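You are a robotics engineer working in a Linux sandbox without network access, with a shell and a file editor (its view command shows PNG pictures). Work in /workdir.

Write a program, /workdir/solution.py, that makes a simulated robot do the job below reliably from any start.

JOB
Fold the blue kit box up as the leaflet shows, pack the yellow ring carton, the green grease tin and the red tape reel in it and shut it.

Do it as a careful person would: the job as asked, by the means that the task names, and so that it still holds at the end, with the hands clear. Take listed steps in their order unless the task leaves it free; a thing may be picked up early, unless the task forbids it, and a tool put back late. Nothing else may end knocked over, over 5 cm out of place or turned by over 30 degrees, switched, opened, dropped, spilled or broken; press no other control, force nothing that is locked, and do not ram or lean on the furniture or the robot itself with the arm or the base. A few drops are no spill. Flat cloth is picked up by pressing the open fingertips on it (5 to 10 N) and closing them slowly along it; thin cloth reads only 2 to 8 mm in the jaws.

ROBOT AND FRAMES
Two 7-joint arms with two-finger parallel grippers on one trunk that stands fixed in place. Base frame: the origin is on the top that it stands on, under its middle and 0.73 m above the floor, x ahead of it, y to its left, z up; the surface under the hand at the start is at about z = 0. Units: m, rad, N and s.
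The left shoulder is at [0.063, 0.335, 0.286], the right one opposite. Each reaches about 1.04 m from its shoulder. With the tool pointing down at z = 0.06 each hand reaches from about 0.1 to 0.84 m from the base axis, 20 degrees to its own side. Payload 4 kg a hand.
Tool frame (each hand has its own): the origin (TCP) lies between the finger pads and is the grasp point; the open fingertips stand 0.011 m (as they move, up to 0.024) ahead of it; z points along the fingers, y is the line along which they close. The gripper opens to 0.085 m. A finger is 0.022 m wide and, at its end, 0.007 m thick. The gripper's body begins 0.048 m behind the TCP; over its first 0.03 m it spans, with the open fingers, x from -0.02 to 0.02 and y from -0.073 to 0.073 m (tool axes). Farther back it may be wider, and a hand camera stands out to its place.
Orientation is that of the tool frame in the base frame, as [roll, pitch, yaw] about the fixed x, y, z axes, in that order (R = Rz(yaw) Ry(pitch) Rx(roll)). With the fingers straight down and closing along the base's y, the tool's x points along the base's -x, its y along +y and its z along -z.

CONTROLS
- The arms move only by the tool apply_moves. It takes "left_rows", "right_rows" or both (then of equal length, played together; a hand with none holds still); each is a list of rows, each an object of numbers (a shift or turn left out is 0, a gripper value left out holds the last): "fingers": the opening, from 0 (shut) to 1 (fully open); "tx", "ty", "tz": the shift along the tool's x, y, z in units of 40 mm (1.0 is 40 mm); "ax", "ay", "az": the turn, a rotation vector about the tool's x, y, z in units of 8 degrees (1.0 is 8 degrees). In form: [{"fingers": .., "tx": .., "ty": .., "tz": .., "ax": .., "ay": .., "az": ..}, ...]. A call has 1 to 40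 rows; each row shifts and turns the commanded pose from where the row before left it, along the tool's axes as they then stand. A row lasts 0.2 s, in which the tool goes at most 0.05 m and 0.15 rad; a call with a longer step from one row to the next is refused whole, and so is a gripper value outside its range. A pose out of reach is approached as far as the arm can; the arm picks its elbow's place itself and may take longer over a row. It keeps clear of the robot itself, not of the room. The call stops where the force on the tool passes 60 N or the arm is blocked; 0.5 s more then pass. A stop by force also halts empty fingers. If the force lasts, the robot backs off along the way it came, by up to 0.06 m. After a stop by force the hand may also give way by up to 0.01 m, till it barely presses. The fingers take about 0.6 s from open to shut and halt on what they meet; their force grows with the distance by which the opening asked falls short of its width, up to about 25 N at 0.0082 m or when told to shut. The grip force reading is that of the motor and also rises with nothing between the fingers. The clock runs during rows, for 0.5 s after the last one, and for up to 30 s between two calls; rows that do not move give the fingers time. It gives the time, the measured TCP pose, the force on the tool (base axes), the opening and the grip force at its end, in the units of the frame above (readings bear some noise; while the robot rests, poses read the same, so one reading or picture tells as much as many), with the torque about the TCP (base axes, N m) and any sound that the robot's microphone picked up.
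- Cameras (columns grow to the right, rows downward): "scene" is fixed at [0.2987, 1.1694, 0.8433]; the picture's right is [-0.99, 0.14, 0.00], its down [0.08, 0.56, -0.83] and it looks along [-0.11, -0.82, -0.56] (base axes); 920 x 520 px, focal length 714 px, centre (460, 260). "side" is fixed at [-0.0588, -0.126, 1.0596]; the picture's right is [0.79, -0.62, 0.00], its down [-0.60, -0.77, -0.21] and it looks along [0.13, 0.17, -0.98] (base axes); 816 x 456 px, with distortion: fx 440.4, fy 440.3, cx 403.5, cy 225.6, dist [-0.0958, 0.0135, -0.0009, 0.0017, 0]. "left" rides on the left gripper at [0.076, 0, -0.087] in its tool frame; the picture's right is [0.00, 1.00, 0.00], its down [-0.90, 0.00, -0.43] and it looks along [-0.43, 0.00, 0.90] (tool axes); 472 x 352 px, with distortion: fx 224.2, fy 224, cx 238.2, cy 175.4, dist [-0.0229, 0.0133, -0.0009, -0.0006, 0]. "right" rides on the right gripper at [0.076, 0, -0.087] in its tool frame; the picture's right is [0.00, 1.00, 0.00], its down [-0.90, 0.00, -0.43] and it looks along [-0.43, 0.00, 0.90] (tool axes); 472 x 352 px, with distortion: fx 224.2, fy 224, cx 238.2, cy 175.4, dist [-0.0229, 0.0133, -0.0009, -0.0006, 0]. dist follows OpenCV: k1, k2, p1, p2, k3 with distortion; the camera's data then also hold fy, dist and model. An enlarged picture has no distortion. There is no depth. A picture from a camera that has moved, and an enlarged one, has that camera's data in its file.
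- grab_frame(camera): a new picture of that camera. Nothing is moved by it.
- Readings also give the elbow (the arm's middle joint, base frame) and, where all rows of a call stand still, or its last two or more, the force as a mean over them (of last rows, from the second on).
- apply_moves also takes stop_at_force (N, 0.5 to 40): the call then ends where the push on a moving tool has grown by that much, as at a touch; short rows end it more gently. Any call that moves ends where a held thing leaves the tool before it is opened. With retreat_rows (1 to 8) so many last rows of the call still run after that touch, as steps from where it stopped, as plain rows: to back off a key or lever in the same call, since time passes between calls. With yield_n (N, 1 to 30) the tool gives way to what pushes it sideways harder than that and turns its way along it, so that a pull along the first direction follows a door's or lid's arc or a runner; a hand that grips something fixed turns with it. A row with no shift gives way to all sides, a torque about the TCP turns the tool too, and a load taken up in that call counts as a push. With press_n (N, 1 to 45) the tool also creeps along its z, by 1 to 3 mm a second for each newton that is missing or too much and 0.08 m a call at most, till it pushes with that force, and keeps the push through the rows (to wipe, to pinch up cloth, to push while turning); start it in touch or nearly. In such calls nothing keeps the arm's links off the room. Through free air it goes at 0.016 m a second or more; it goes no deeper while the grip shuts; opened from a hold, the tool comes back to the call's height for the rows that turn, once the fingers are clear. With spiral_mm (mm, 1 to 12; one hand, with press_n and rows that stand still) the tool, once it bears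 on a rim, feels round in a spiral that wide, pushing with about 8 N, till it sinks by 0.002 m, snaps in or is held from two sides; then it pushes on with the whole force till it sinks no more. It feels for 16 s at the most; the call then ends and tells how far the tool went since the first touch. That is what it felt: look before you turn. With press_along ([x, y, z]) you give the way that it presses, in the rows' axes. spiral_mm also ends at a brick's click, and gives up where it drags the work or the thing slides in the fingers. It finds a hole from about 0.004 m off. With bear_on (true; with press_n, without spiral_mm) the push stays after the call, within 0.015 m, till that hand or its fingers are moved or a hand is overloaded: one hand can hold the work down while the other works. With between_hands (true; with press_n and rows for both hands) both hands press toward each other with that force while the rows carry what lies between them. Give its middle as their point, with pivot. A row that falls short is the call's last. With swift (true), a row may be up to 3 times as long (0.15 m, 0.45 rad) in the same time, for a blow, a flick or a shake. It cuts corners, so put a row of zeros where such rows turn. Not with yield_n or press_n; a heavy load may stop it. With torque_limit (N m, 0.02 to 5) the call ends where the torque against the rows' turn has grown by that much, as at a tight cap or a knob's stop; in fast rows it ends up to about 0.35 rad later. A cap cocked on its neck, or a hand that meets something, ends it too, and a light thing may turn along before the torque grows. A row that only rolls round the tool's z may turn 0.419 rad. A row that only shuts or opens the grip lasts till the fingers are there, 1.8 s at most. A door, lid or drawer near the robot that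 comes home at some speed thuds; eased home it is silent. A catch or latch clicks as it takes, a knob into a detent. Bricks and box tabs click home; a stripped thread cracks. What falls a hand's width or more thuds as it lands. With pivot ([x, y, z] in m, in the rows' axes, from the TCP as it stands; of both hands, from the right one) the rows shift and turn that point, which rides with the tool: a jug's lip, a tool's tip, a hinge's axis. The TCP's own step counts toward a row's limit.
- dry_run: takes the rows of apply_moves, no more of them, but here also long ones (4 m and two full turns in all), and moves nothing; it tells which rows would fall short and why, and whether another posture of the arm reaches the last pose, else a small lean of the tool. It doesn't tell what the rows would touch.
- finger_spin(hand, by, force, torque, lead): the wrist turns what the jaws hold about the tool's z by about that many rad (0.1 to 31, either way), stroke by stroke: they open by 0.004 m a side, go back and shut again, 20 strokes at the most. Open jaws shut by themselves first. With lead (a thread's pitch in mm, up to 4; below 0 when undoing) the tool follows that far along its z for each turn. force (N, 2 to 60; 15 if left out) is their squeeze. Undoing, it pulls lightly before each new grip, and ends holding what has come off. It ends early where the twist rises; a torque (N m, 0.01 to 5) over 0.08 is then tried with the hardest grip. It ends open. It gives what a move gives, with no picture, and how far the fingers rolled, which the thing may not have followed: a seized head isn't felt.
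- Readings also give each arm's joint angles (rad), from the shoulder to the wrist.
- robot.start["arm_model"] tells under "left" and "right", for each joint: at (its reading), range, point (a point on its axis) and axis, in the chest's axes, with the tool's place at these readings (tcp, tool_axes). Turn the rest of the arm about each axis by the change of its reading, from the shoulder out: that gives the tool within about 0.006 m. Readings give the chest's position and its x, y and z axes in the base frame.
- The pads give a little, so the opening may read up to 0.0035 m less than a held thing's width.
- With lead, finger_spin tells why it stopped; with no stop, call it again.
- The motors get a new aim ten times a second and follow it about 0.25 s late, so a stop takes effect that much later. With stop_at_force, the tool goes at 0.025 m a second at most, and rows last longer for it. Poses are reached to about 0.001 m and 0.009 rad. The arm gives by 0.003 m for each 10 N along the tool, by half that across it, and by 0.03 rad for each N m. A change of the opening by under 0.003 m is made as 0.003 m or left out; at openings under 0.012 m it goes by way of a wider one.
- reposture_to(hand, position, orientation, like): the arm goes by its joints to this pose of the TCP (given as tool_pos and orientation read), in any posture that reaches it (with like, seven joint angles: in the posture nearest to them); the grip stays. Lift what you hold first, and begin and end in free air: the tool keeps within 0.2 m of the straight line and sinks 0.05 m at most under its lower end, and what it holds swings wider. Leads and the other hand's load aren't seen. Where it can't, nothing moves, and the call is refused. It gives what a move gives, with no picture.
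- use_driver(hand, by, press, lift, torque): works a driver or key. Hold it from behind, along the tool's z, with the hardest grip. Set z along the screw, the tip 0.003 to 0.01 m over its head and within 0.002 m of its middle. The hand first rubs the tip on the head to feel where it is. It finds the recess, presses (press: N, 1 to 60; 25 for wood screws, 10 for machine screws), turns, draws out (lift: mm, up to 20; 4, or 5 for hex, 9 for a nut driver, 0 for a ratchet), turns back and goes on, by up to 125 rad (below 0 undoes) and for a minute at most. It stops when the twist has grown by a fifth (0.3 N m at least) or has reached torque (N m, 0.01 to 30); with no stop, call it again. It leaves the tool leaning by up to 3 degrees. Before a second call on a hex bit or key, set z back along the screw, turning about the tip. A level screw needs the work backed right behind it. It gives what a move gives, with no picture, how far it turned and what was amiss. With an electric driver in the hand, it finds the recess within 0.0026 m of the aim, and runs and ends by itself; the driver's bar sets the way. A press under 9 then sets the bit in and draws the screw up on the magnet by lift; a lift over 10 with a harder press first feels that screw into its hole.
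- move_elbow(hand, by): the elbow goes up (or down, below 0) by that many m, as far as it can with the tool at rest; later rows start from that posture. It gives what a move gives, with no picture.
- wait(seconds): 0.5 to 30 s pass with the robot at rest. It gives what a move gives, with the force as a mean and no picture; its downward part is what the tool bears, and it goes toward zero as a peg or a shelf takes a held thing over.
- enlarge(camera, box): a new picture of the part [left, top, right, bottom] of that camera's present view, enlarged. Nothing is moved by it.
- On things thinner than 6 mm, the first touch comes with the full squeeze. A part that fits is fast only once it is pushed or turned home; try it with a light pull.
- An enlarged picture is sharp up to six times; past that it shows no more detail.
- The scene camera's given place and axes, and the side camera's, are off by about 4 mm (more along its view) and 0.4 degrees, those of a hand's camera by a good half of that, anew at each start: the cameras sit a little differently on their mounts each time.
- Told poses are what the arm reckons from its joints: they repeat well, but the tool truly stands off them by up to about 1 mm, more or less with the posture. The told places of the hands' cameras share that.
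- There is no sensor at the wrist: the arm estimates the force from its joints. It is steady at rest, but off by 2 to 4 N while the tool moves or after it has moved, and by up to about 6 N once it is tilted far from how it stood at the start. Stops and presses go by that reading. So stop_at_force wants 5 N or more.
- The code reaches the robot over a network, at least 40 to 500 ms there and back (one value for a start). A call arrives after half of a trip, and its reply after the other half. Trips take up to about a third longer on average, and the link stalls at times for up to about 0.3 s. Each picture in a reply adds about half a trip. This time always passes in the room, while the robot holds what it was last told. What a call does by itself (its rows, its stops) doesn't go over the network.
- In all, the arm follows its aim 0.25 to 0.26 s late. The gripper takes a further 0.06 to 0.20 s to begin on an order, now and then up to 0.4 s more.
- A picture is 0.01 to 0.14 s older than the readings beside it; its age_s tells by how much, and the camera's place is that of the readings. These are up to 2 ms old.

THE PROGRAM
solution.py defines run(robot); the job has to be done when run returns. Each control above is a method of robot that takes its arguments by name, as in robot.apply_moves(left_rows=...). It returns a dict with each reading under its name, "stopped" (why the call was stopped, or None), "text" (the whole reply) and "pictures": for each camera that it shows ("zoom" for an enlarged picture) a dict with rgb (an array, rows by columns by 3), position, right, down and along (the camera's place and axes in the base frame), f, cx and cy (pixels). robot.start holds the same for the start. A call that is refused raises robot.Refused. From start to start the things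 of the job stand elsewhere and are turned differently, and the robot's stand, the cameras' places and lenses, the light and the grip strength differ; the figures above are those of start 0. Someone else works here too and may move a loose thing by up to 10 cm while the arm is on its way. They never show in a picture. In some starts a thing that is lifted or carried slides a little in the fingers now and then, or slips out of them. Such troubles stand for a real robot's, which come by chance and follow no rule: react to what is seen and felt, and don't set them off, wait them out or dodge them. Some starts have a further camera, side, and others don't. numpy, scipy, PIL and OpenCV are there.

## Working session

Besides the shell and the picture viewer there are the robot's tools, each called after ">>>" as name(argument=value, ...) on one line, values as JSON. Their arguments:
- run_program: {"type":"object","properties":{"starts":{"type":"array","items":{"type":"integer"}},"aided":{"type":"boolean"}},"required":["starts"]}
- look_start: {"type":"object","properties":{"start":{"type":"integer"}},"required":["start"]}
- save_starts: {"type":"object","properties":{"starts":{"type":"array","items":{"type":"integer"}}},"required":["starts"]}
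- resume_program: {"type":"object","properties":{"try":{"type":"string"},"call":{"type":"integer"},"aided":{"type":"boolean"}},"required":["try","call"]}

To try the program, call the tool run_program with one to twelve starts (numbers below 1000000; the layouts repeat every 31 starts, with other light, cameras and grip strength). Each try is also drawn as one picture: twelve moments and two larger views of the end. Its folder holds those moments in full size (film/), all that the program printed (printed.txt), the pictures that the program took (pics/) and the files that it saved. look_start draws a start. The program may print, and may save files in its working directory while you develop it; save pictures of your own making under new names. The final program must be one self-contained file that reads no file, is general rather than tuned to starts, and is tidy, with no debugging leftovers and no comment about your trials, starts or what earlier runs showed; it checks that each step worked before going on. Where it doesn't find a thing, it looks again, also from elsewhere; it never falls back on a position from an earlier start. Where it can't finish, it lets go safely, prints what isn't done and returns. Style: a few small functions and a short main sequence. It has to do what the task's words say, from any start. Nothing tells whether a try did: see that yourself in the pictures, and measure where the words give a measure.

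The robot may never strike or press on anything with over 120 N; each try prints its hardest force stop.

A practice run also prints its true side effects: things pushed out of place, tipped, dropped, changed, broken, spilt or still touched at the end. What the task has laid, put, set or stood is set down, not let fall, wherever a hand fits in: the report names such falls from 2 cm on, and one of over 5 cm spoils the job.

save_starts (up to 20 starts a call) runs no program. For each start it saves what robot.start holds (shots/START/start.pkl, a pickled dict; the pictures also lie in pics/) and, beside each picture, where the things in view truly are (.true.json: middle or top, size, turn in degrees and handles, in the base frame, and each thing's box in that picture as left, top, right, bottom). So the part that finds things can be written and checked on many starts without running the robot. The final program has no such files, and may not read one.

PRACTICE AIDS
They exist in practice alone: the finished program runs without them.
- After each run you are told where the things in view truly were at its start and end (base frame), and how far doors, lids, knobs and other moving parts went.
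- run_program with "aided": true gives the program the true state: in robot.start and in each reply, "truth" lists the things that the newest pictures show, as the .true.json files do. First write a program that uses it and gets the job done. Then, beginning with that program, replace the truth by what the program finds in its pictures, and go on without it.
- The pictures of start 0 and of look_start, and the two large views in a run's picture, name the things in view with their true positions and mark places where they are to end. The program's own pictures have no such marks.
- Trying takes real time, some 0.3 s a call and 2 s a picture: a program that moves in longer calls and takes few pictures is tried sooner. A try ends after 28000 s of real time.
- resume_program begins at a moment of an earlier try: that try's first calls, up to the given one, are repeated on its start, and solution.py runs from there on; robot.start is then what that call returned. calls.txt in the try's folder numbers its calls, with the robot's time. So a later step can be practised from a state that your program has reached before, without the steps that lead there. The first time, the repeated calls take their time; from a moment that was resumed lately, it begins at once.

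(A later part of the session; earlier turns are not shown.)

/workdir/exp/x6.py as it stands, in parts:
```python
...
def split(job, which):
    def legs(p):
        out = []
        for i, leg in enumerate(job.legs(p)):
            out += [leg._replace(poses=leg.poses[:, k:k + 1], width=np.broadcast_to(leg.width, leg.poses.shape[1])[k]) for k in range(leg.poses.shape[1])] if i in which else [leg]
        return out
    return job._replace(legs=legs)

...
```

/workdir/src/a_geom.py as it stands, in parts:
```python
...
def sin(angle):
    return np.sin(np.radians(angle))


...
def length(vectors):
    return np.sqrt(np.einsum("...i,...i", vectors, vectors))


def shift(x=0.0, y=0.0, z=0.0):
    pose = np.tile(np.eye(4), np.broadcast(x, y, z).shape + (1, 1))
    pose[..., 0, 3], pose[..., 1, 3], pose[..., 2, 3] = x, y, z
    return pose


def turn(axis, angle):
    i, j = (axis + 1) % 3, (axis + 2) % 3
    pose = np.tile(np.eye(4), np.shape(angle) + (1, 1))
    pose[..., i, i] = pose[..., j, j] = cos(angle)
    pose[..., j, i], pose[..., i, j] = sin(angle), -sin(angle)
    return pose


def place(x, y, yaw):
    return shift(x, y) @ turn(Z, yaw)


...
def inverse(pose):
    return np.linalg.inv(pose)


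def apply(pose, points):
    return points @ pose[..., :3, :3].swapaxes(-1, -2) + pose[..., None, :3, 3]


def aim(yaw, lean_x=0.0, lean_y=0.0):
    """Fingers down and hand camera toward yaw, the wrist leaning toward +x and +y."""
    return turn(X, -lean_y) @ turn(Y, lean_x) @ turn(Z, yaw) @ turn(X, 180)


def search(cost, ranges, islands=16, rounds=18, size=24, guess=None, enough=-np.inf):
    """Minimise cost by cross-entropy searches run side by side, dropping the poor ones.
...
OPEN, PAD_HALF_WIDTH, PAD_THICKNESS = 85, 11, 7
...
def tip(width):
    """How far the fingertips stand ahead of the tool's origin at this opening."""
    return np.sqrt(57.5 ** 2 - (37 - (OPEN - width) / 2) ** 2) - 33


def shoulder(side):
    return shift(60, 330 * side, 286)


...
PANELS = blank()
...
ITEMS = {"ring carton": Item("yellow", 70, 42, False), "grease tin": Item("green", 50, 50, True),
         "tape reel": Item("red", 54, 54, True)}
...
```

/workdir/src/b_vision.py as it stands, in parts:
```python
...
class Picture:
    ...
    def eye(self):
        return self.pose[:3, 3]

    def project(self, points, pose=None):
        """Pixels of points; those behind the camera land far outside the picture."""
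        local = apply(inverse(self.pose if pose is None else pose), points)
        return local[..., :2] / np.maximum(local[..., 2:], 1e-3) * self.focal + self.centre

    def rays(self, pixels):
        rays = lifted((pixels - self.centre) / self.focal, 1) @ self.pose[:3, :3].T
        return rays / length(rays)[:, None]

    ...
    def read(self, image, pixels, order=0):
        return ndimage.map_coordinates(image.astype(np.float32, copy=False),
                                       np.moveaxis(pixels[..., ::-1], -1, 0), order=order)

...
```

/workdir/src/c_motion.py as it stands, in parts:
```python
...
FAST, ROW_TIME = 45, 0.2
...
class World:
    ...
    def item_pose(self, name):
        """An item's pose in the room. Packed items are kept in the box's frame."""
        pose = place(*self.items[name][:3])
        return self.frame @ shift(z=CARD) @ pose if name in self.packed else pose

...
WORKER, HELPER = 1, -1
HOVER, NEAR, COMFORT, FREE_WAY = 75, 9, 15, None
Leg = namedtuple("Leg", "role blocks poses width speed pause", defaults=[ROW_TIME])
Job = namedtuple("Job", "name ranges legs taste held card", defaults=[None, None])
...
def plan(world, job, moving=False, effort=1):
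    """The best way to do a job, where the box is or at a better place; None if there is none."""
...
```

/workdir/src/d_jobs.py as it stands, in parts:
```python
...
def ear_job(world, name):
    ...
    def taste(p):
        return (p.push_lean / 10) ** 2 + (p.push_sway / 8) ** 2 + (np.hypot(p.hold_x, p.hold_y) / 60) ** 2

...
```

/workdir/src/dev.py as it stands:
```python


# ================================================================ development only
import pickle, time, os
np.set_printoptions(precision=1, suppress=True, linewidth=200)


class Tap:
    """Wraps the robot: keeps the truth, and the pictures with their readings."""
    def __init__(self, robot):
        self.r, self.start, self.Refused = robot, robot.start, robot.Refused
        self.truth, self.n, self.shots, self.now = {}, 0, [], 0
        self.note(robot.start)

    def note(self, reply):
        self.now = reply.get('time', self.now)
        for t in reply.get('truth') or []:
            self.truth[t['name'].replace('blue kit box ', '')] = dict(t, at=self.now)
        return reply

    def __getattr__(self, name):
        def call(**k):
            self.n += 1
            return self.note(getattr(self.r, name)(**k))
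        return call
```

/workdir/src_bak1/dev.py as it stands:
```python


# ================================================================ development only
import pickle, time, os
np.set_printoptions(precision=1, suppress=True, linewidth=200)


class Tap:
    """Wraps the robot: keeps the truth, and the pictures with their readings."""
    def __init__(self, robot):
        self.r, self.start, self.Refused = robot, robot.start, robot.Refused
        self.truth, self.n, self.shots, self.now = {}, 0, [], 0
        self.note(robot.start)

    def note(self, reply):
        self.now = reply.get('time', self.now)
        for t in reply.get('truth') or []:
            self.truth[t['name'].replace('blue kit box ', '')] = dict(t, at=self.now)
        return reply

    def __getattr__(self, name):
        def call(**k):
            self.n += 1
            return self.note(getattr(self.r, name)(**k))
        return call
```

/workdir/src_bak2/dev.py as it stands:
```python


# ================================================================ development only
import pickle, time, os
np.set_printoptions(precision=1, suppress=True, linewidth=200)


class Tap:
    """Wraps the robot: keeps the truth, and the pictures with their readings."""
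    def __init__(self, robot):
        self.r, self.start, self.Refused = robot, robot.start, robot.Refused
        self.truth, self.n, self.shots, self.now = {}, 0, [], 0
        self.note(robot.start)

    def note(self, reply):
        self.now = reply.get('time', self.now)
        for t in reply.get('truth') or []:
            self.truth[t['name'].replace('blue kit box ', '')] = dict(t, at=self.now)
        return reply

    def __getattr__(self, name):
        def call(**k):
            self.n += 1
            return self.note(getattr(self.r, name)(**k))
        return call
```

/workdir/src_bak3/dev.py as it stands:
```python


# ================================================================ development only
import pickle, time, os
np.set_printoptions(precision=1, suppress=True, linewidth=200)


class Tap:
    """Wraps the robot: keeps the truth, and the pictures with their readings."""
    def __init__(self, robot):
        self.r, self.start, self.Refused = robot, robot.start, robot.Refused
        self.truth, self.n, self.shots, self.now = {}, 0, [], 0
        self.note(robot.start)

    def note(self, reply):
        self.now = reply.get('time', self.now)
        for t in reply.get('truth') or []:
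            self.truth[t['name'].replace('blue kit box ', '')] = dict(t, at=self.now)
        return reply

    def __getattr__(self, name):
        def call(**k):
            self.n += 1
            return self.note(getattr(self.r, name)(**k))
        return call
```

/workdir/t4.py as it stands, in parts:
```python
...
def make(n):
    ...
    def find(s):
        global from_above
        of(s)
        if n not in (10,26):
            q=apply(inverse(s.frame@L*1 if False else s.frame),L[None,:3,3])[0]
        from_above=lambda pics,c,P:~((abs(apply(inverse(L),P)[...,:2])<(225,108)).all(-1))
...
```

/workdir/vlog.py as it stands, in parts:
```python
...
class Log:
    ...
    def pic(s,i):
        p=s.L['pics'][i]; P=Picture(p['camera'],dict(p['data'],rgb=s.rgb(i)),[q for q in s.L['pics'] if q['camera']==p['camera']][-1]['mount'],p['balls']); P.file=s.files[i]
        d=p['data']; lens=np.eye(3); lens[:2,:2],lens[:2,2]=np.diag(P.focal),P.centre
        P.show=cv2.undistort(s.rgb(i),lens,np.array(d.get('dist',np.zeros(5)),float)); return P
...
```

```bash
cd /workdir; python layouts.py > /dev/null; cat ch.py; cat exp/x0.py exp/x6.py exp/z1.py
```

```text
import pickle,sys
for f in sys.argv[2:]:
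    L=pickle.load(open(f'runs/{f}/log.pkl','rb'))
    for n,t,name,c,box in L.get('choices',[]):
        if any(k in name for k in sys.argv[1].split(',')): print(f[4:],n,name[5:],box[:3].round().astype(int).tolist(),' '.join(f'{k}={v:.0f}' for k,v in c.items() if not k.endswith('-1') or 'shut' in name))
def peek(world, names, waits=(0,), tag='', zoom=False):
    tap = world.robot; s = ''; a = world.arms
    for t in waits:
        if t: tap.wait(seconds=t)
        tap.grab_frame(camera=HANDS[world.worker])
        if any(tap.truth[n]['at'] < tap.now for n in names): tap.grab_frame(camera=HANDS[-world.worker])
        s += ' '.join(f"{short(n)}={tap.truth[n]['now']:.0f}" for n in names) + ' | '
    B = inverse(world.frame); b = tap.truth['blue kit box']
    d = apply(B, np.array([b['centre']]) * 1000)[0, :2]
    s += f'box {d.round()} {wrap(b["yaw"] - world.box[2]):.0f}'
    for side in (world.worker, -world.worker):
        s += f' F{(B[:3, :3] @ a.reading(side, "ft_force")).round().astype(int)}e{(B[:3, :3] @ (a.measured(side) - a.pose[side])[:3, 3]).round().astype(int)}'
    print(f'\n  {tag}', s, end='')

def with_peeks(job, at):
    def legs(p):
        out = []
        for i, leg in enumerate(job.legs(p)): out += [leg] + ([partial(at[i], tag=i)] if i in at else [])
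        return out
    return job._replace(legs=legs)

def chosen(**k):
    c = one(SimpleNamespace(**k)); c.cost = c.slack = 0; return c
def verbose():
    G = globals(); play0 = Arms.play; push0 = push_on
    def push(world, role, via, way, force, stiffness):
        a = world.arms; s = world.worker * role; R = world.frame[:3, :3]
        def play(self, steps, carrying=False):
            try: play0(self, steps, carrying)
            finally: print(f' F{(R.T @ (a.reading(s, "ft_force") - world.idle_force)).round().astype(int)}e{(R.T @ (a.measured(s) - a.pose[s])[:3, 3]).round(1)}', end='')
        Arms.play = play; print('\n  push', role, end='')
        try: return push0(world, role, via, way, force, stiffness)
        finally: Arms.play = play0
    G['push_on'] = push

def split(job, which):
    def legs(p):
        out = []
        for i, leg in enumerate(job.legs(p)):
            out += [leg._replace(poses=leg.poses[:, k:k + 1], width=np.broadcast_to(leg.width, leg.poses.shape[1])[k]) for k in range(leg.poses.shape[1])] if i in which else [leg]
        return out
    return job._replace(legs=legs)

def logged(folder, n):
    L = pickle.load(open(f'/workdir/runs/{folder}/log.pkl', 'rb'))
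    k = [c for c in L['choices'] if c[0] == n][0]; return k[2], chosen(**{a: b for a, b in k[3].items() if a not in ('cost', 'slack')})

def padpeek(name):
    def f(world, tag):
        peek(world, [name], tag=tag); a = world.arms; s = world.worker; o = a.opening(s)
        P = apply(inverse(world.frame @ place(*PANELS[name].hinge)) @ a.measured(s), np.array([(x, y * o / 2, tip(o)) for x in (-11, 11) for y in (-1, 1)]))
        P = P[P[:, 0] > P[:, 0].mean()]; print(f' pad {P[P[:, 2].argmin()]}', end='')
    return f
# replay a logged job with a report at any stop
ORIGINAL = True
def run0(robot):
    world = World(robot); a = world.arms; tap = world.robot; verbose()
    name, c = logged(*LOG['from']); c.frame = world.frame[None, None]; c.sink = np.full((1, 1), 1.8); c.squeeze = np.full((1, 1), 6.)
    part = name.replace('fold the ', '')
    job = front_job(world) if part == 'front wall' else ear_job(world, part) if part in EARS else flap_job(world, part)
    if SPLITS: job = split(job, SPLITS)
    if PEEKS: job = with_peeks(job, {i: partial(peek, names=[part]) for i in PEEKS})
    try: perform(world, job, c)
    except Trouble as e:
        print('\n', str(e)[:330]); B = inverse(world.frame)
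        for s in HANDS:
            T = a.measured(s); print(HANDS[s], 'tip in box', apply(B @ T, np.array([[0, 0, tip(a.opening(s))]]))[0], 'open', a.opening(s), 'F', B[:3, :3] @ a.reading(s, 'ft_force'), 'tq', a.reading(s, 'wrist_torque'), 'elbow', 1000 * a.reading(s, 'elbow'), elbow_place(joints(T, s), s), 'tcp', T[:3, 3], 'z', T[:3, 2] * 10)
        for cam in world.mounts: tap.grab_frame(camera=cam)
        print('room', spot_of(world.room.frame), world.room.extent.tolist())
SPLITS = PEEKS = ()
```

View /workdir/v/layouts.png

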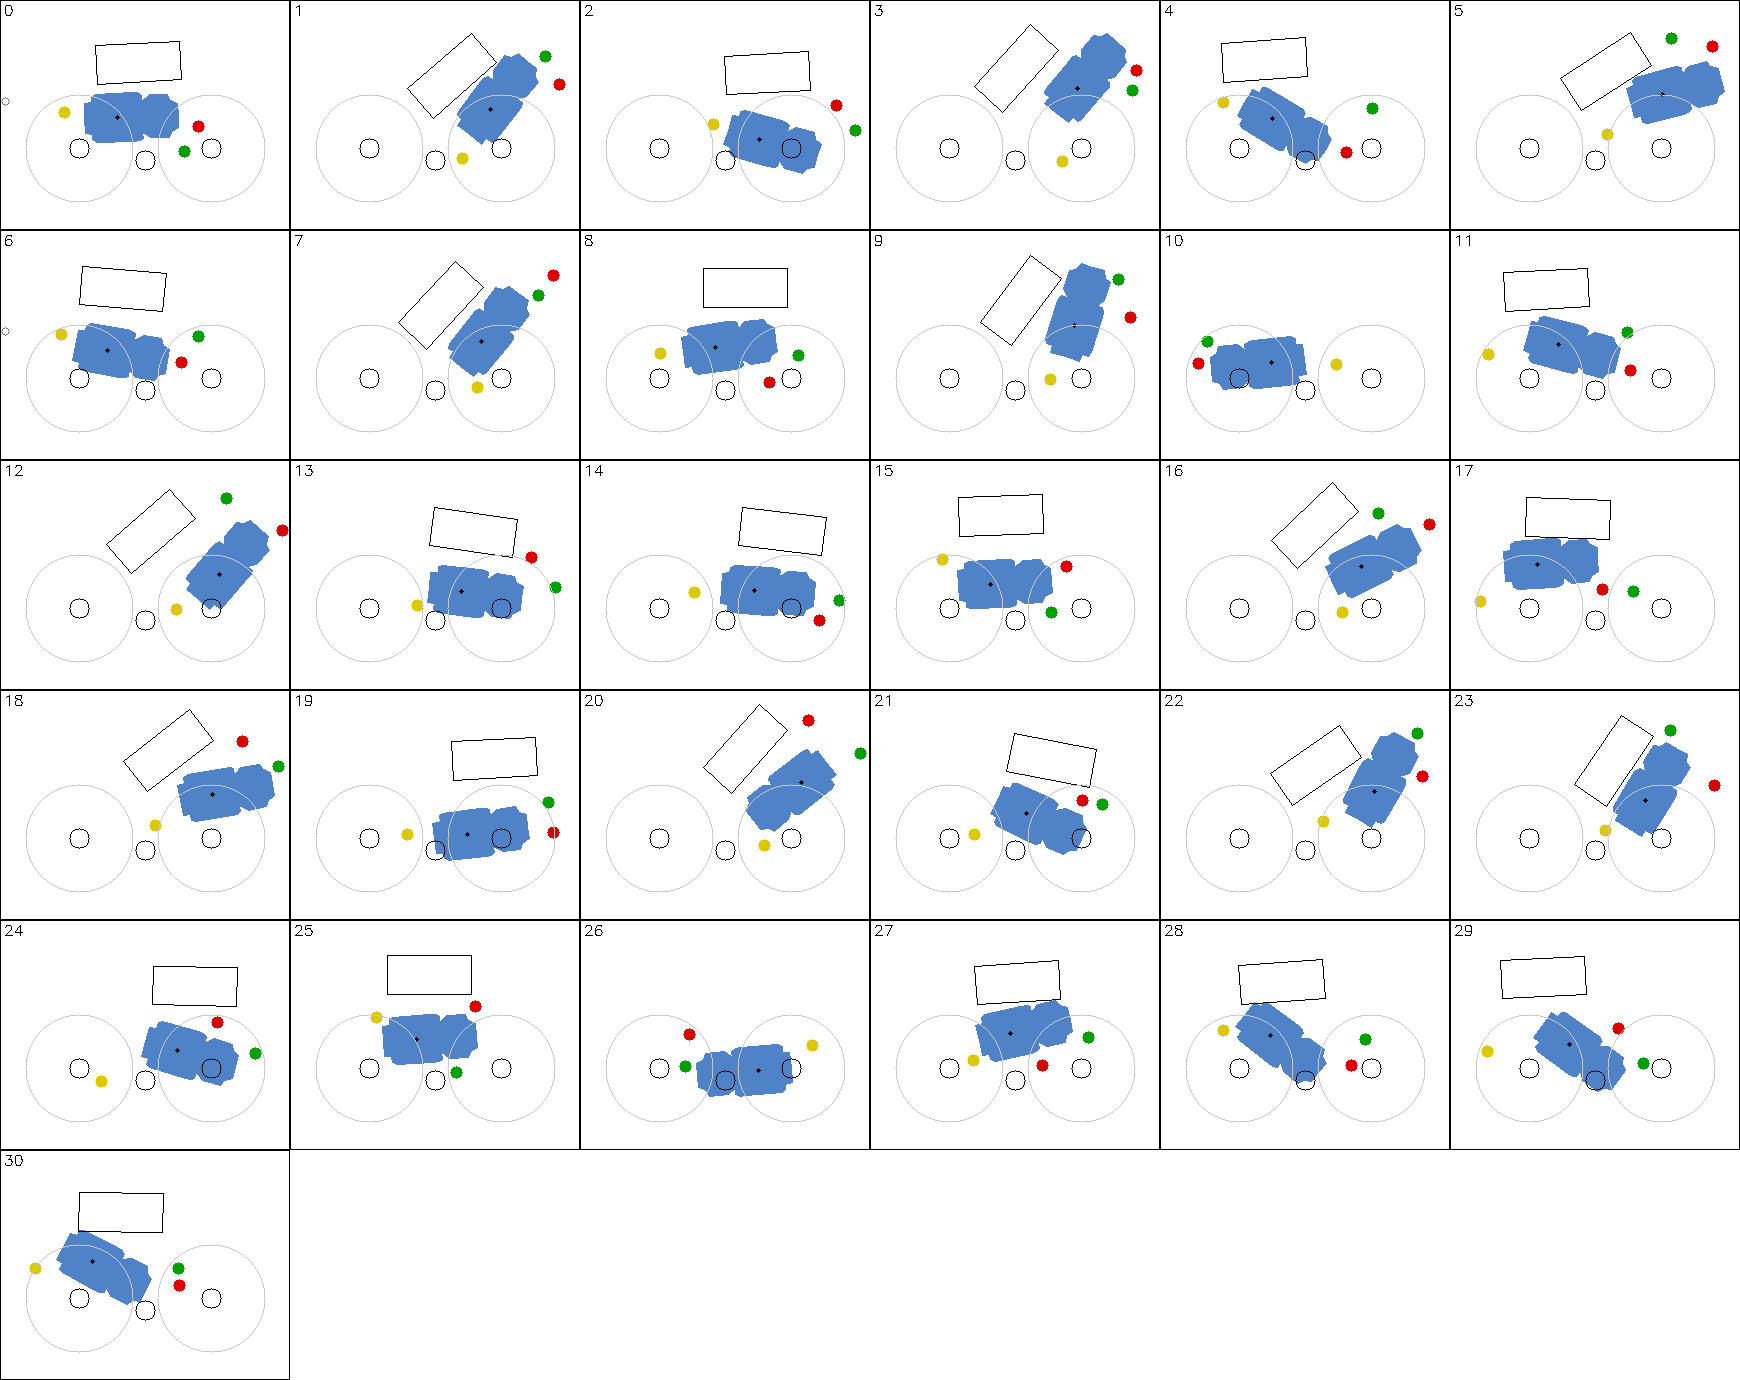

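```bash
cd /workdir; sed -n '226,238p;262,272p' runs/096_start45/calls.txt | cut -c1-330; echo; sed -n '224,236p' runs/096_start39/calls.txt | cut -c1-330; python ch.py "wing" 096_start45 096_start39; python ch.py "move" 096_start45 096_start33 096_start42 | head -12
```

```text
226 484.8 s grab_frame
227 485.3 s grab_frame
228 489.3 s apply_moves
229 491.5 s reposture_to
230 492.9 s apply_moves
231 494.5 s apply_moves
232 495.9 s apply_moves
233 498.4 s apply_moves
234 498.7 s grab_frame
235 499.2 s grab_frame
236 499.6 s grab_frame
237 500.1 s grab_frame
238 504.0 s apply_moves
262 543.7 s grab_frame
263 544.1 s grab_frame
264 548.6 s apply_moves
265 550.1 s apply_moves
266 551.7 s apply_moves
267 553.1 s apply_moves
268 557.0 s apply_moves
269 559.6 s apply_moves
270 562.2 s apply_moves
271 564.5 s reposture_to
272 564.8 s grab_frame

224 456.3 s grab_frame
225 456.5 s grab_frame
226 460.0 s apply_moves
227 462.4 s apply_moves
228 464.4 s reposture_to
229 466.6 s apply_moves
230 468.0 s apply_moves
231 468.2 s grab_frame
232 468.4 s grab_frame
233 469.9 s apply_moves
234 471.2 s apply_moves
235 472.8 s apply_moves
236 474.3 s apply_moves
start45 178 the right lid wing [507, 330, 169] side=-1 hold_x=-39 hold_y=215 hold_yaw=54 hold_lean=-22 hold_sway=2 camera=-1 along=10 roll=2 rock=-1 squeeze=6 sink=2
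start45 198 the left lid wing [512, 328, 169] side=1 hold_x=36 hold_y=210 hold_yaw=0 hold_lean=23 hold_sway=1 camera=-1 along=-2 roll=0 rock=1 squeeze=6 sink=2
start45 227 the left lid wing [506, 334, 168] side=1 hold_x=34 hold_y=216 hold_yaw=199 hold_lean=-26 hold_sway=6 camera=1 along=-12 roll=-4 rock=-1 squeeze=6 sink=2
start45 237 the left lid wing [505, 334, 168] side=-1 hold_x=40 hold_y=208 hold_yaw=-61 hold_lean=26 hold_sway=-3 camera=1 along=-2 roll=-2 rock=-1 squeeze=6 sink=2
start45 263 the left lid wing [505, 333, 167] side=1 hold_x=40 hold_y=213 hold_yaw=12 hold_lean=21 hold_sway=-1 camera=-1 along=-5 roll=0 rock=1 squeeze=6 sink=2
start39 206 the left lid wing [315, 220, -47] side=1 hold_x=38 hold_y=191 hold_yaw=126 hold_lean=-24 hold_sway=-3 camera=-1 along=13 roll=-1 rock=-1 squeeze=6 sink=2
start39 225 the right lid wing [319, 218, -46] side=1 hold_x=-28 hold_y=192 hold_yaw=-113 hold_lean=30 hold_sway=6 camera=1 along=-7 roll=2 rock=-1 squeeze=6 sink=2
start39 256 the right lid wing [313, 234, -46] side=1 hold_x=-40 hold_y=179 hold_yaw=79 hold_lean=-29 hold_sway=-3 camera=1 along=-22 roll=2 rock=1 squeeze=6 sink=2
start45 24 the box [149, -143, -183] side=-1 share=1 x=-21 y=-20 yaw=-104 roll=9
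start45 36 the box [308, 81, 157] side=-1 share=1 x=8 y=43 yaw=199 roll=0
start45 66 the box [373, 120, 147] side=-1 share=1 wall=-1 camera=1 along=-1 roll=1
start45 170 the box [436, 146, 123] side=1 share=1 wall=1 camera=1 along=12 roll=3
start33 39 the box [108, -169, -196] side=1 share=1 x=-29 y=-18 yaw=-170 roll=24
start42 34 the box [230, 184, 165] side=-1 share=1 x=-27 y=11 yaw=-163 roll=6
start42 78 the box [213, 235, 164] side=1 share=1 wall=-1 camera=1 along=4 roll=15
start42 145 the box [297, 526, 137] side=1 share=1 wall=-1 camera=1 along=-1 roll=-1
start42 188 the box [247, 451, -173] side=1 share=1 wall=-1 camera=1 along=0 roll=2
start42 214 the box [432, 668, 133] side=1 share=1 wall=-1 camera=1 along=2 roll=-1
start42 237 the box [206, 630, -171] side=1 share=1 wall=-1 camera=1 along=7 roll=0
start42 261 the box [247, 590, -170] side=1 share=1 wall=-1 camera=1 along=9 roll=10
```

```bash
cd /workdir; cat > t6.py <<'E'
exec(open('t4.py').read().split("if __name__")[0])
def pick_job(world,name,yaws,lean=35,sway=0):
    item=ITEMS[name]
    def legs(p):
        grip=(shift(z=4+PAD_HALF_WIDTH*abs(sin(p.lean)))@turn(Z,p.grip_yaw)@aim(0,p.lean,p.sway)@shift(z=-tip(item.width)))
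        return [Leg(WORKER,[],inverse(p.frame)@world.item_pose(name)@shift(z=np.array((HOVER,0)))@grip,min(item.width+30,OPEN),FAST)]
    return Job('pick',{'grip_yaw':yaws,'lean':(-lean,lean),'sway':(-sway,sway+.01)},legs,lambda p:(p.lean/15)**2+(p.sway/8)**2,name)
for n in map(int,sys.argv[1:]):
    f,w=make(n); s=f'{n:2d}'
    for name in ITEMS:
        s+=f' | {np.round(w.items[name][:2]).astype(int).tolist()}'
        for yaws,lean in ([((-200,200),35)] if ITEMS[name].round else [([0,180],35),([0,180],45),([90,-90],35),([90,-90],45)]):
            c=plan(w,pick_job(w,name,yaws,lean),effort=2)
            s+=' '+(f"{'RL'[int(c.side[0,0])>0]}{c.slack:.0f}@{c.lean[0,0]:.0f}" if c else '--')
    print(s,flush=True)
E
(python t6.py $(seq 0 15) > v/a.txt & python t6.py $(seq 16 30) > v/b.txt; wait); cat v/a.txt v/b.txt
```

```text
 0 | [239, 406] R15@-22 R15@-22 L15@15 L15@15 | [45, -195] R15@32 | [170, -266] L20@21
 1 | [10, -135] -- -- -- -- | [520, -548] R15@1 | [379, -621] R15@-2
 2 | [179, 61] L15@-4 L15@-4 L15@2 L15@2 | [151, -650] R15@-1 | [276, -556] R15@-1
 3 | [-7, -235] R1@31 R1@31 -- -- | [348, -586] R15@-2 | [452, -605] R15@-2
 4 | [288, 408] L15@9 L15@9 L15@7 L15@7 | [261, -333] L15@-4 | [42, -203] R15@33
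 5 | [131, -60] R17@11 R17@11 -- -- | [609, -382] R15@1 | [568, -585] R15@1
 6 | [278, 418] L15@8 L15@8 L15@12 L15@12 | [269, -265] L20@4 | [139, -178] R15@19
 7 | [14, -212] -- -- -- -- | [476, -517] R15@-2 | [577, -588] R15@1
 8 | [186, 325] L15@31 L15@31 R20@-30 R20@-30 | [176, -363] L20@-22 | [38, -222] R4@35
 9 | [57, -175] -- L1@39 -- -- | [556, -514] R15@1 | [365, -577] R15@-2
10 | [131, -155] R15@17 R15@17 L0@32 L10@36 | [247, 491] L15@7 | [133, 536] L15@11
11 | [180, 537] L15@9 L15@9 L15@8 L15@8 | [291, -160] R15@-4 | [99, -174] R15@22
12 | [53, -154] -- L8@-45 -- -- | [611, -403] R28@1 | [452, -687] R15@-2
13 | [74, 90] -- R3@40 -- -- | [164, -601] R15@-3 | [316, -479] R15@3
14 | [140, 153] L15@15 L15@15 R6@35 R13@36 | [98, -570] R15@7 | [-2, -470] R15@22
15 | [303, 365] L15@8 L15@8 L15@7 L15@7 | [40, -179] R15@31 | [270, -253] L20@-4
16 | [39, -187] R-1@34 R10@39 -- -- | [536, -365] R15@-2 | [479, -619] R15@1
17 | [94, 575] L15@22 L15@22 L15@6 L15@6 | [144, -191] L15@21 | [154, -35] L16@9
18 | [125, -51] -- -- R5@21 R5@21 | [418, -666] R15@1 | [543, -485] R15@1
19 | [82, 140] -- -- R10@33 R20@37 | [240, -564] R15@-3 | [90, -592] R15@7
20 | [25, -197] -- -- -- -- | [485, -674] R15@-2 | [651, -416] R30@1
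21 | [81, 204] L15@30 L15@30 -- -- | [228, -435] R15@14 | [251, -334] L12@-7
22 | [145, -91] L11@-19 L11@-19 L16@33 L16@33 | [583, -561] R15@0 | [368, -583] R15@-2
23 | [99, -49] -- -- R8@21 R8@21 | [600, -377] R16@0 | [325, -593] R15@-2
24 | [-5, 222] -- -- -- L6@45 | [133, -552] R15@9 | [292, -361] R14@9
25 | [313, 296] R26@-1 R26@-1 R21@0 R21@0 | [39, -106] L3@34 | [370, -202] R15@-1
26 | [174, -435] R15@26 R15@26 R15@27 R15@27 | [72, 201] L15@29 | [229, 181] R15@8
27 | [102, 210] L15@28 L15@28 -- -- | [216, -367] L15@-13 | [73, -136] R15@20
28 | [248, 410] L15@13 L15@13 R15@-20 R15@-20 | [206, -302] L20@14 | [75, -230] R15@34
29 | [146, 541] L15@8 L15@8 L15@22 L15@22 | [87, -238] R15@34 | [260, -116] R15@-3
30 | [208, 552] L15@6 L15@6 L15@5 L15@5 | [208, -167] L15@9 | [127, -168] R15@19
```

```bash
cd /workdir; cat > pole.py <<'E'
from vlog import *
ims=[]
for run in ('096_start45','088_start3'):
  L=Log(run)
  for i in range(4):
    p=L.pic(i)
    if p.camera not in('scene','side'): continue
    if p.camera=='scene' and run[-1]=='5':
        for px in ((523,353),(630,178),(736,0),(505,353),(540,362),(715,0),(757,0)):
            r=p.rays(np.array([px],float))[0]; print(px,p.eye+r*(-p.eye[1]/r[1]))
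    # warp onto the plane y=0
    xs,zs=np.meshgrid(np.arange(-700,300,2.),np.arange(1000,-50,-2.)); P=np.stack([xs,0*xs,zs],-1); q=p.project(P).astype(np.float32)
    im=cv2.remap(p.show,q[...,0],q[...,1],1)
    for x in range(-700,300,100): im[:,(x+700)//2]=(255,0,0) if x==0 else (90,90,90)
    for z in range(0,1000,100): im[(1000-z)//2]=(90,90,90)
    ims.append(im)
cv2.imwrite('v/m1.png',np.hstack(ims)[...,::-1])
E
python pole.py
```

```text
(523, 353) [-17.7   0.  125.7]
(630, 178) [-94.7   0.  462.7]
(736, 0) [-132.    0.  634.]
(505, 353) [  8.5   0.  114.1]
(540, 362) [-44.1   0.  114. ]
(715, 0) [-118.     0.   632.4]
(757, 0) [-145.8    0.   635.5]
```

View /workdir/v/m1.png

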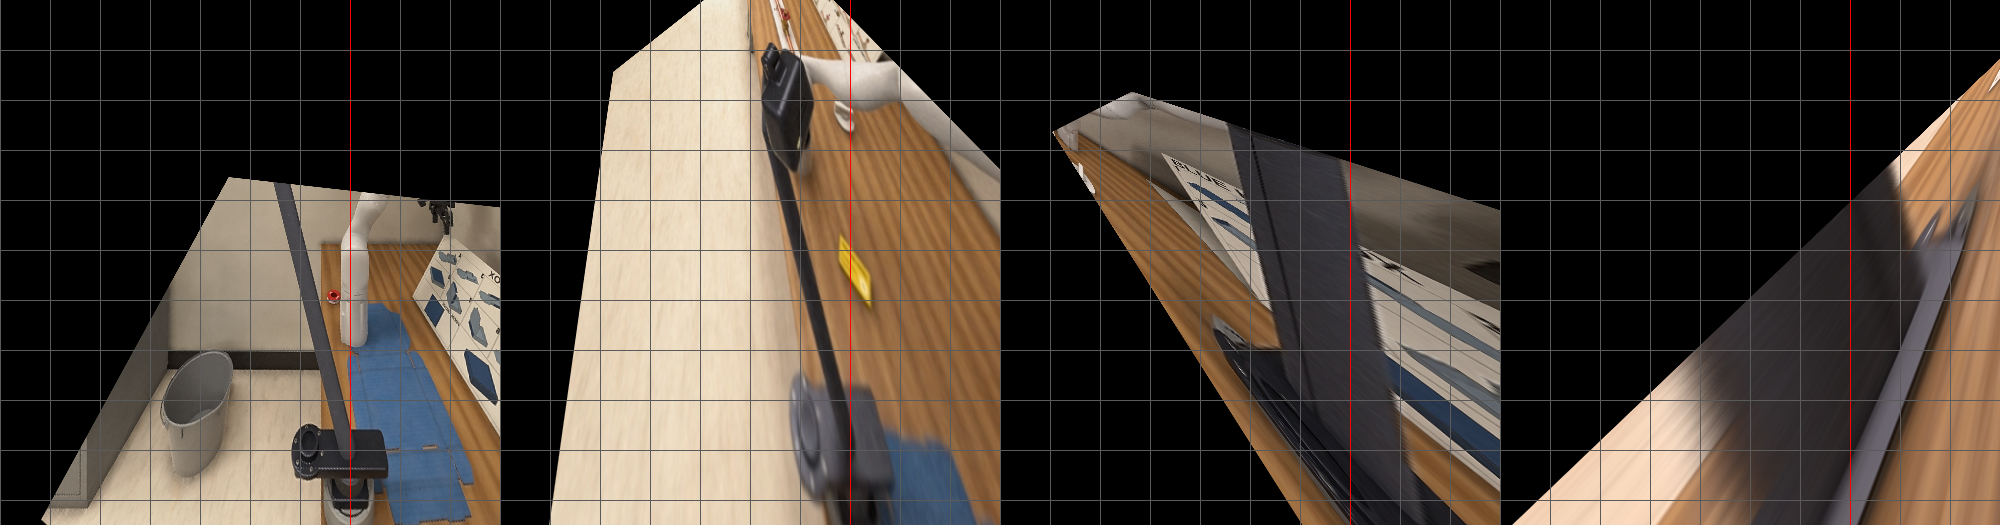

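```bash
cd /workdir; cat > ear1.py <<'E'
from vlog import *
for run in sys.argv[1:]:
    L=pickle.load(open(f'runs/{run}/log.pkl','rb')); txt=open(f'runs/{run}/printed.txt').read()
    for n,t,name,c,box in L.get('choices',[]):
        if name.endswith('ear'):
            h=PANELS[name[9:]].hinge; sx,sy=np.sign(h[:2]); F=place(*box[:3]); P=apply(F,np.array([[c['hold_x'],c['hold_y'],0]]))[0]
            m=re.search(r'\[%d \d+s\][^\n]*'%n,txt).group(0)
            print(run[4:],n,'hold %4.0f %4.0f'%(sx*c['hold_x'],sy*c['hold_y']),'reach %.0f'%length(P[:2]-shoulder(-c['side'])[:2,3]),'lean %3.0f %3.0f push %3.0f %3.0f'%(c['hold_lean'],c['hold_sway'],c['push_lean'],c['push_sway']),m[m.find('>'):][:40])
E
python ear1.py 096_start35 096_start37 096_start39 096_start42 096_start45
```

```text
start35 81 hold  -38  -21 reach 525 lean   2   6 push   5   1 > lfe=91 ls=89 mv0 
start35 94 hold    7  -39 reach 331 lean  24   1 push   8   1 > rbe=94 rs=85 mv5 
start35 106 hold  -34   -0 reach 279 lean  30   6 push   8  -4 > rfe=92 rs=91 mv2 
start35 130 hold  -20  -29 reach 392 lean  22   1 push -10   1 > lbe=88 ls=89 mv1  > lbe=88 ls=89 mv1 
start37 80 hold  -27  -19 reach 760 lean  15  -4 push   1  -1 > rfe=91 rs=91 mv2 
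start37 93 hold  -25  -25 reach 280 lean   7  -0 push  11  -0 > lbe=86 ls=89 mv1  > lbe=86 ls=89 mv1 
start37 110 hold  -35    0 reach 766 lean -18  -2 push  20 -10 > rbe=85 rs=92 mv2 
start37 131 hold   -8  -34 reach 755 lean  19   1 push   3  -0 > lfe=90 ls=90 mv2 
start39 81 hold  -22   -7 reach 210 lean  21   0 push  -0  -0 > rbe=92 rs=90 mv3 
start39 93 hold  -34  -11 reach 661 lean  16  -0 push   3   1 > lbe=88 ls=90 mv3 
start39 105 hold  -22  -29 reach 246 lean  27   5 push  18  12 > rfe=86 rs=90 mv3  > rfe=86 rs=90 mv1 
start39 124 hold    1  -75 reach 711 lean -23  -4 push -18 -14 > lfe=46 ls=74 mv22 
start39 151 hold  -34  -38 reach 681 lean -12   9 push  11 -14 > lfe=85 ls=90 mv2 
start42 105 hold  -29  -26 reach 849 lean -30   1 push   0   1 > rfe=87 rs=91 mv1 
start42 119 hold  -31   44 reach 833 lean -26  -6 push   6 -15 > rbe=85 rs=91 mv2 
start42 132 hold    1   -5 reach 312 lean   7  -1 push  19 -14 > lbe=85 ls=89 mv0 
start42 154 hold   -9  -30 reach 765 lean  20  -1 push   3  -1 > lfe=89 ls=89 mv3 
start45 92 hold  -27  -23 reach 585 lean   9  -0 push   4   1 > rfe=92 rs=91 mv2 
start45 104 hold  -15  -69 reach 555 lean  -9  -8 push  -1   7 > lfe=94 ls=84 mv14 
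start45 117 hold    4  -59 reach 447 lean  10  -4 push   4  -3 > rbe=89 rs=92 mv1 
start45 129 hold    4  -72 reach 462 lean  22  -4 push   6   7 > lbe=87 ls=89 mv2 
```

```bash
cd /workdir; sed -n '280,300p' runs/096_start42/calls.txt | cut -c1-100 | tr '\n' ';'; ls runs/096_start42/pics | grep png | awk -F_ '$1>=280 && $1<=312' | tr '\n' ' '; python ch.py "carton" 096_start42; python - <<'E'
import pickle,numpy as np
np.set_printoptions(precision=1,suppress=True)
L=pickle.load(open('/workdir/runs/096_start42/log.pkl','rb'))
for l in L['looks']:
    if l['kind']=='item' and l['name']=='ring carton' and l['true']:
        t=l['true']; f=l['fit']; print(l['pics'],l['reach'],l['ok'],f[:2,3],round(np.degrees(np.arctan2(f[1,0],f[0,0]))),np.array(t['centre'])*1000,t['yaw'],t['at'])
E
```

```text
280 599.1 s grab_frame;281 602.4 s apply_moves;282 604.3 s apply_moves;283 605.8 s apply_moves;284 606.0 s grab_frame;285 610.5 s apply_moves;286 612.6 s apply_moves;287 613.9 s apply_moves;288 616.5 s apply_moves;289 619.0 s apply_moves;290 621.3 s apply_moves;291 623.6 s reposture_to;292 623.8 s grab_frame;293 624.2 s grab_frame;294 624.5 s grab_frame;295 624.9 s grab_frame;296 625.4 s grab_frame;297 625.7 s grab_frame;298 629.1 s apply_moves;299 631.7 s apply_moves;300 634.2 s apply_moves;280_right.png 283_left.png 284_right.png 288_left.png 289_right.png 301_left.png 302_right.png 305_left.png 306_right.png 308_left.png 309_right.png 312_left.png start42 63 he ring carton aside [212, 235, 164] side=1 grip_yaw=0 put_yaw=0 lean=9 x=55 y=630
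start42 280 the ring carton [258, 239, 163] side=1 grip_yaw=0 put_yaw=180 lean=9 x=0 y=39
start42 306 the ring carton [259, 240, 163] side=1 grip_yaw=0 put_yaw=180 lean=18 x=-0 y=39
[20, 21] 130 False [180.2 538.4] 111 [180. 537.   9.] 111.0 74.1
[26, 27] 130 False [180.2 538.4] 111 [180. 537.   9.] 111.0 113.4
[28] 22 True [179.9 537.4] 111 [180. 537.   9.] 111.0 128.4
[31, 32] 30 True [ 54.8 632.1] 0 [ 55. 630.   9.] 0.0 145.0
[35, 36] 130 False [ 54.8 632.1] 0 [ 55. 630.   9.] 0.0 168.0
[39, 40] 130 False [ 54.8 632.1] 0 [ 55. 630.   9.] 0.0 206.2
[43, 44] 130 False [ 54.8 632.1] 0 [ 55. 630.   9.] 0.0 237.6
[47, 48] 130 False [ 54.8 632.1] 0 [ 55. 630.   9.] 0.0 265.4
[51, 52] 130 False [ 54.8 632.1] 0 [ 55. 630.   9.] 0.0 298.3
[55, 56] 130 False [ 54.8 632.1] 0 [ 55. 630.   9.] 0.0 317.5
[59, 60] 130 False [ 54.8 632.1] 0 [ 55. 630.   9.] 0.0 343.3
[63, 64] 130 False [ 54.8 632.1] 0 [ 55. 630.   9.] 0.0 402.9
[67, 68] 130 False [ 54.8 632.1] 0 [ 55. 630.   9.] 0.0 423.2
[71, 72] 130 False [ 54.8 632.1] 0 [ 55. 630.   9.] 0.0 461.2
[75, 76] 130 False [ 54.8 632.1] 0 [ 55. 630.   9.] 0.0 478.4
[79, 80] 130 False [ 54.8 632.1] 0 [ 55. 630.   9.] 0.0 511.0
[83, 84] 130 True [ 56.6 629.8] 0 [ 55. 630.   9.] 0.0 528.3
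[87, 88] 130 False [ 56.6 629.8] 0 [ 55. 630.   9.] 0.0 556.2
[91, 92] 130 False [ 56.6 629.8] 0 [ 55. 630.   9.] 0.0 574.1
[95, 96] 130 False [ 56.6 629.8] 0 [ 55. 630.   9.] 0.0 598.5
[97] 22 True [ 54.5 632. ] 0 [ 55. 630.   9.] 0.0 605.8
[100, 101] 130 False [ 54.5 632. ] 0 [104. 566.   9.] 1.0 623.6
[102, 103] 160 False [ 54.5 632. ] 0 [104. 566.   9.] 1.0 623.6
[104, 105, 106, 107] 360 True [105. 566.] 0 [104. 566.   9.] 1.0 638.9
[108] 22 True [104.4 567.6] 0 [104. 566.   9.] 1.0 650.8
[111, 112] 30 True [245.7 204.4] -18 [247. 202.  12.] -17.0 670.1
```

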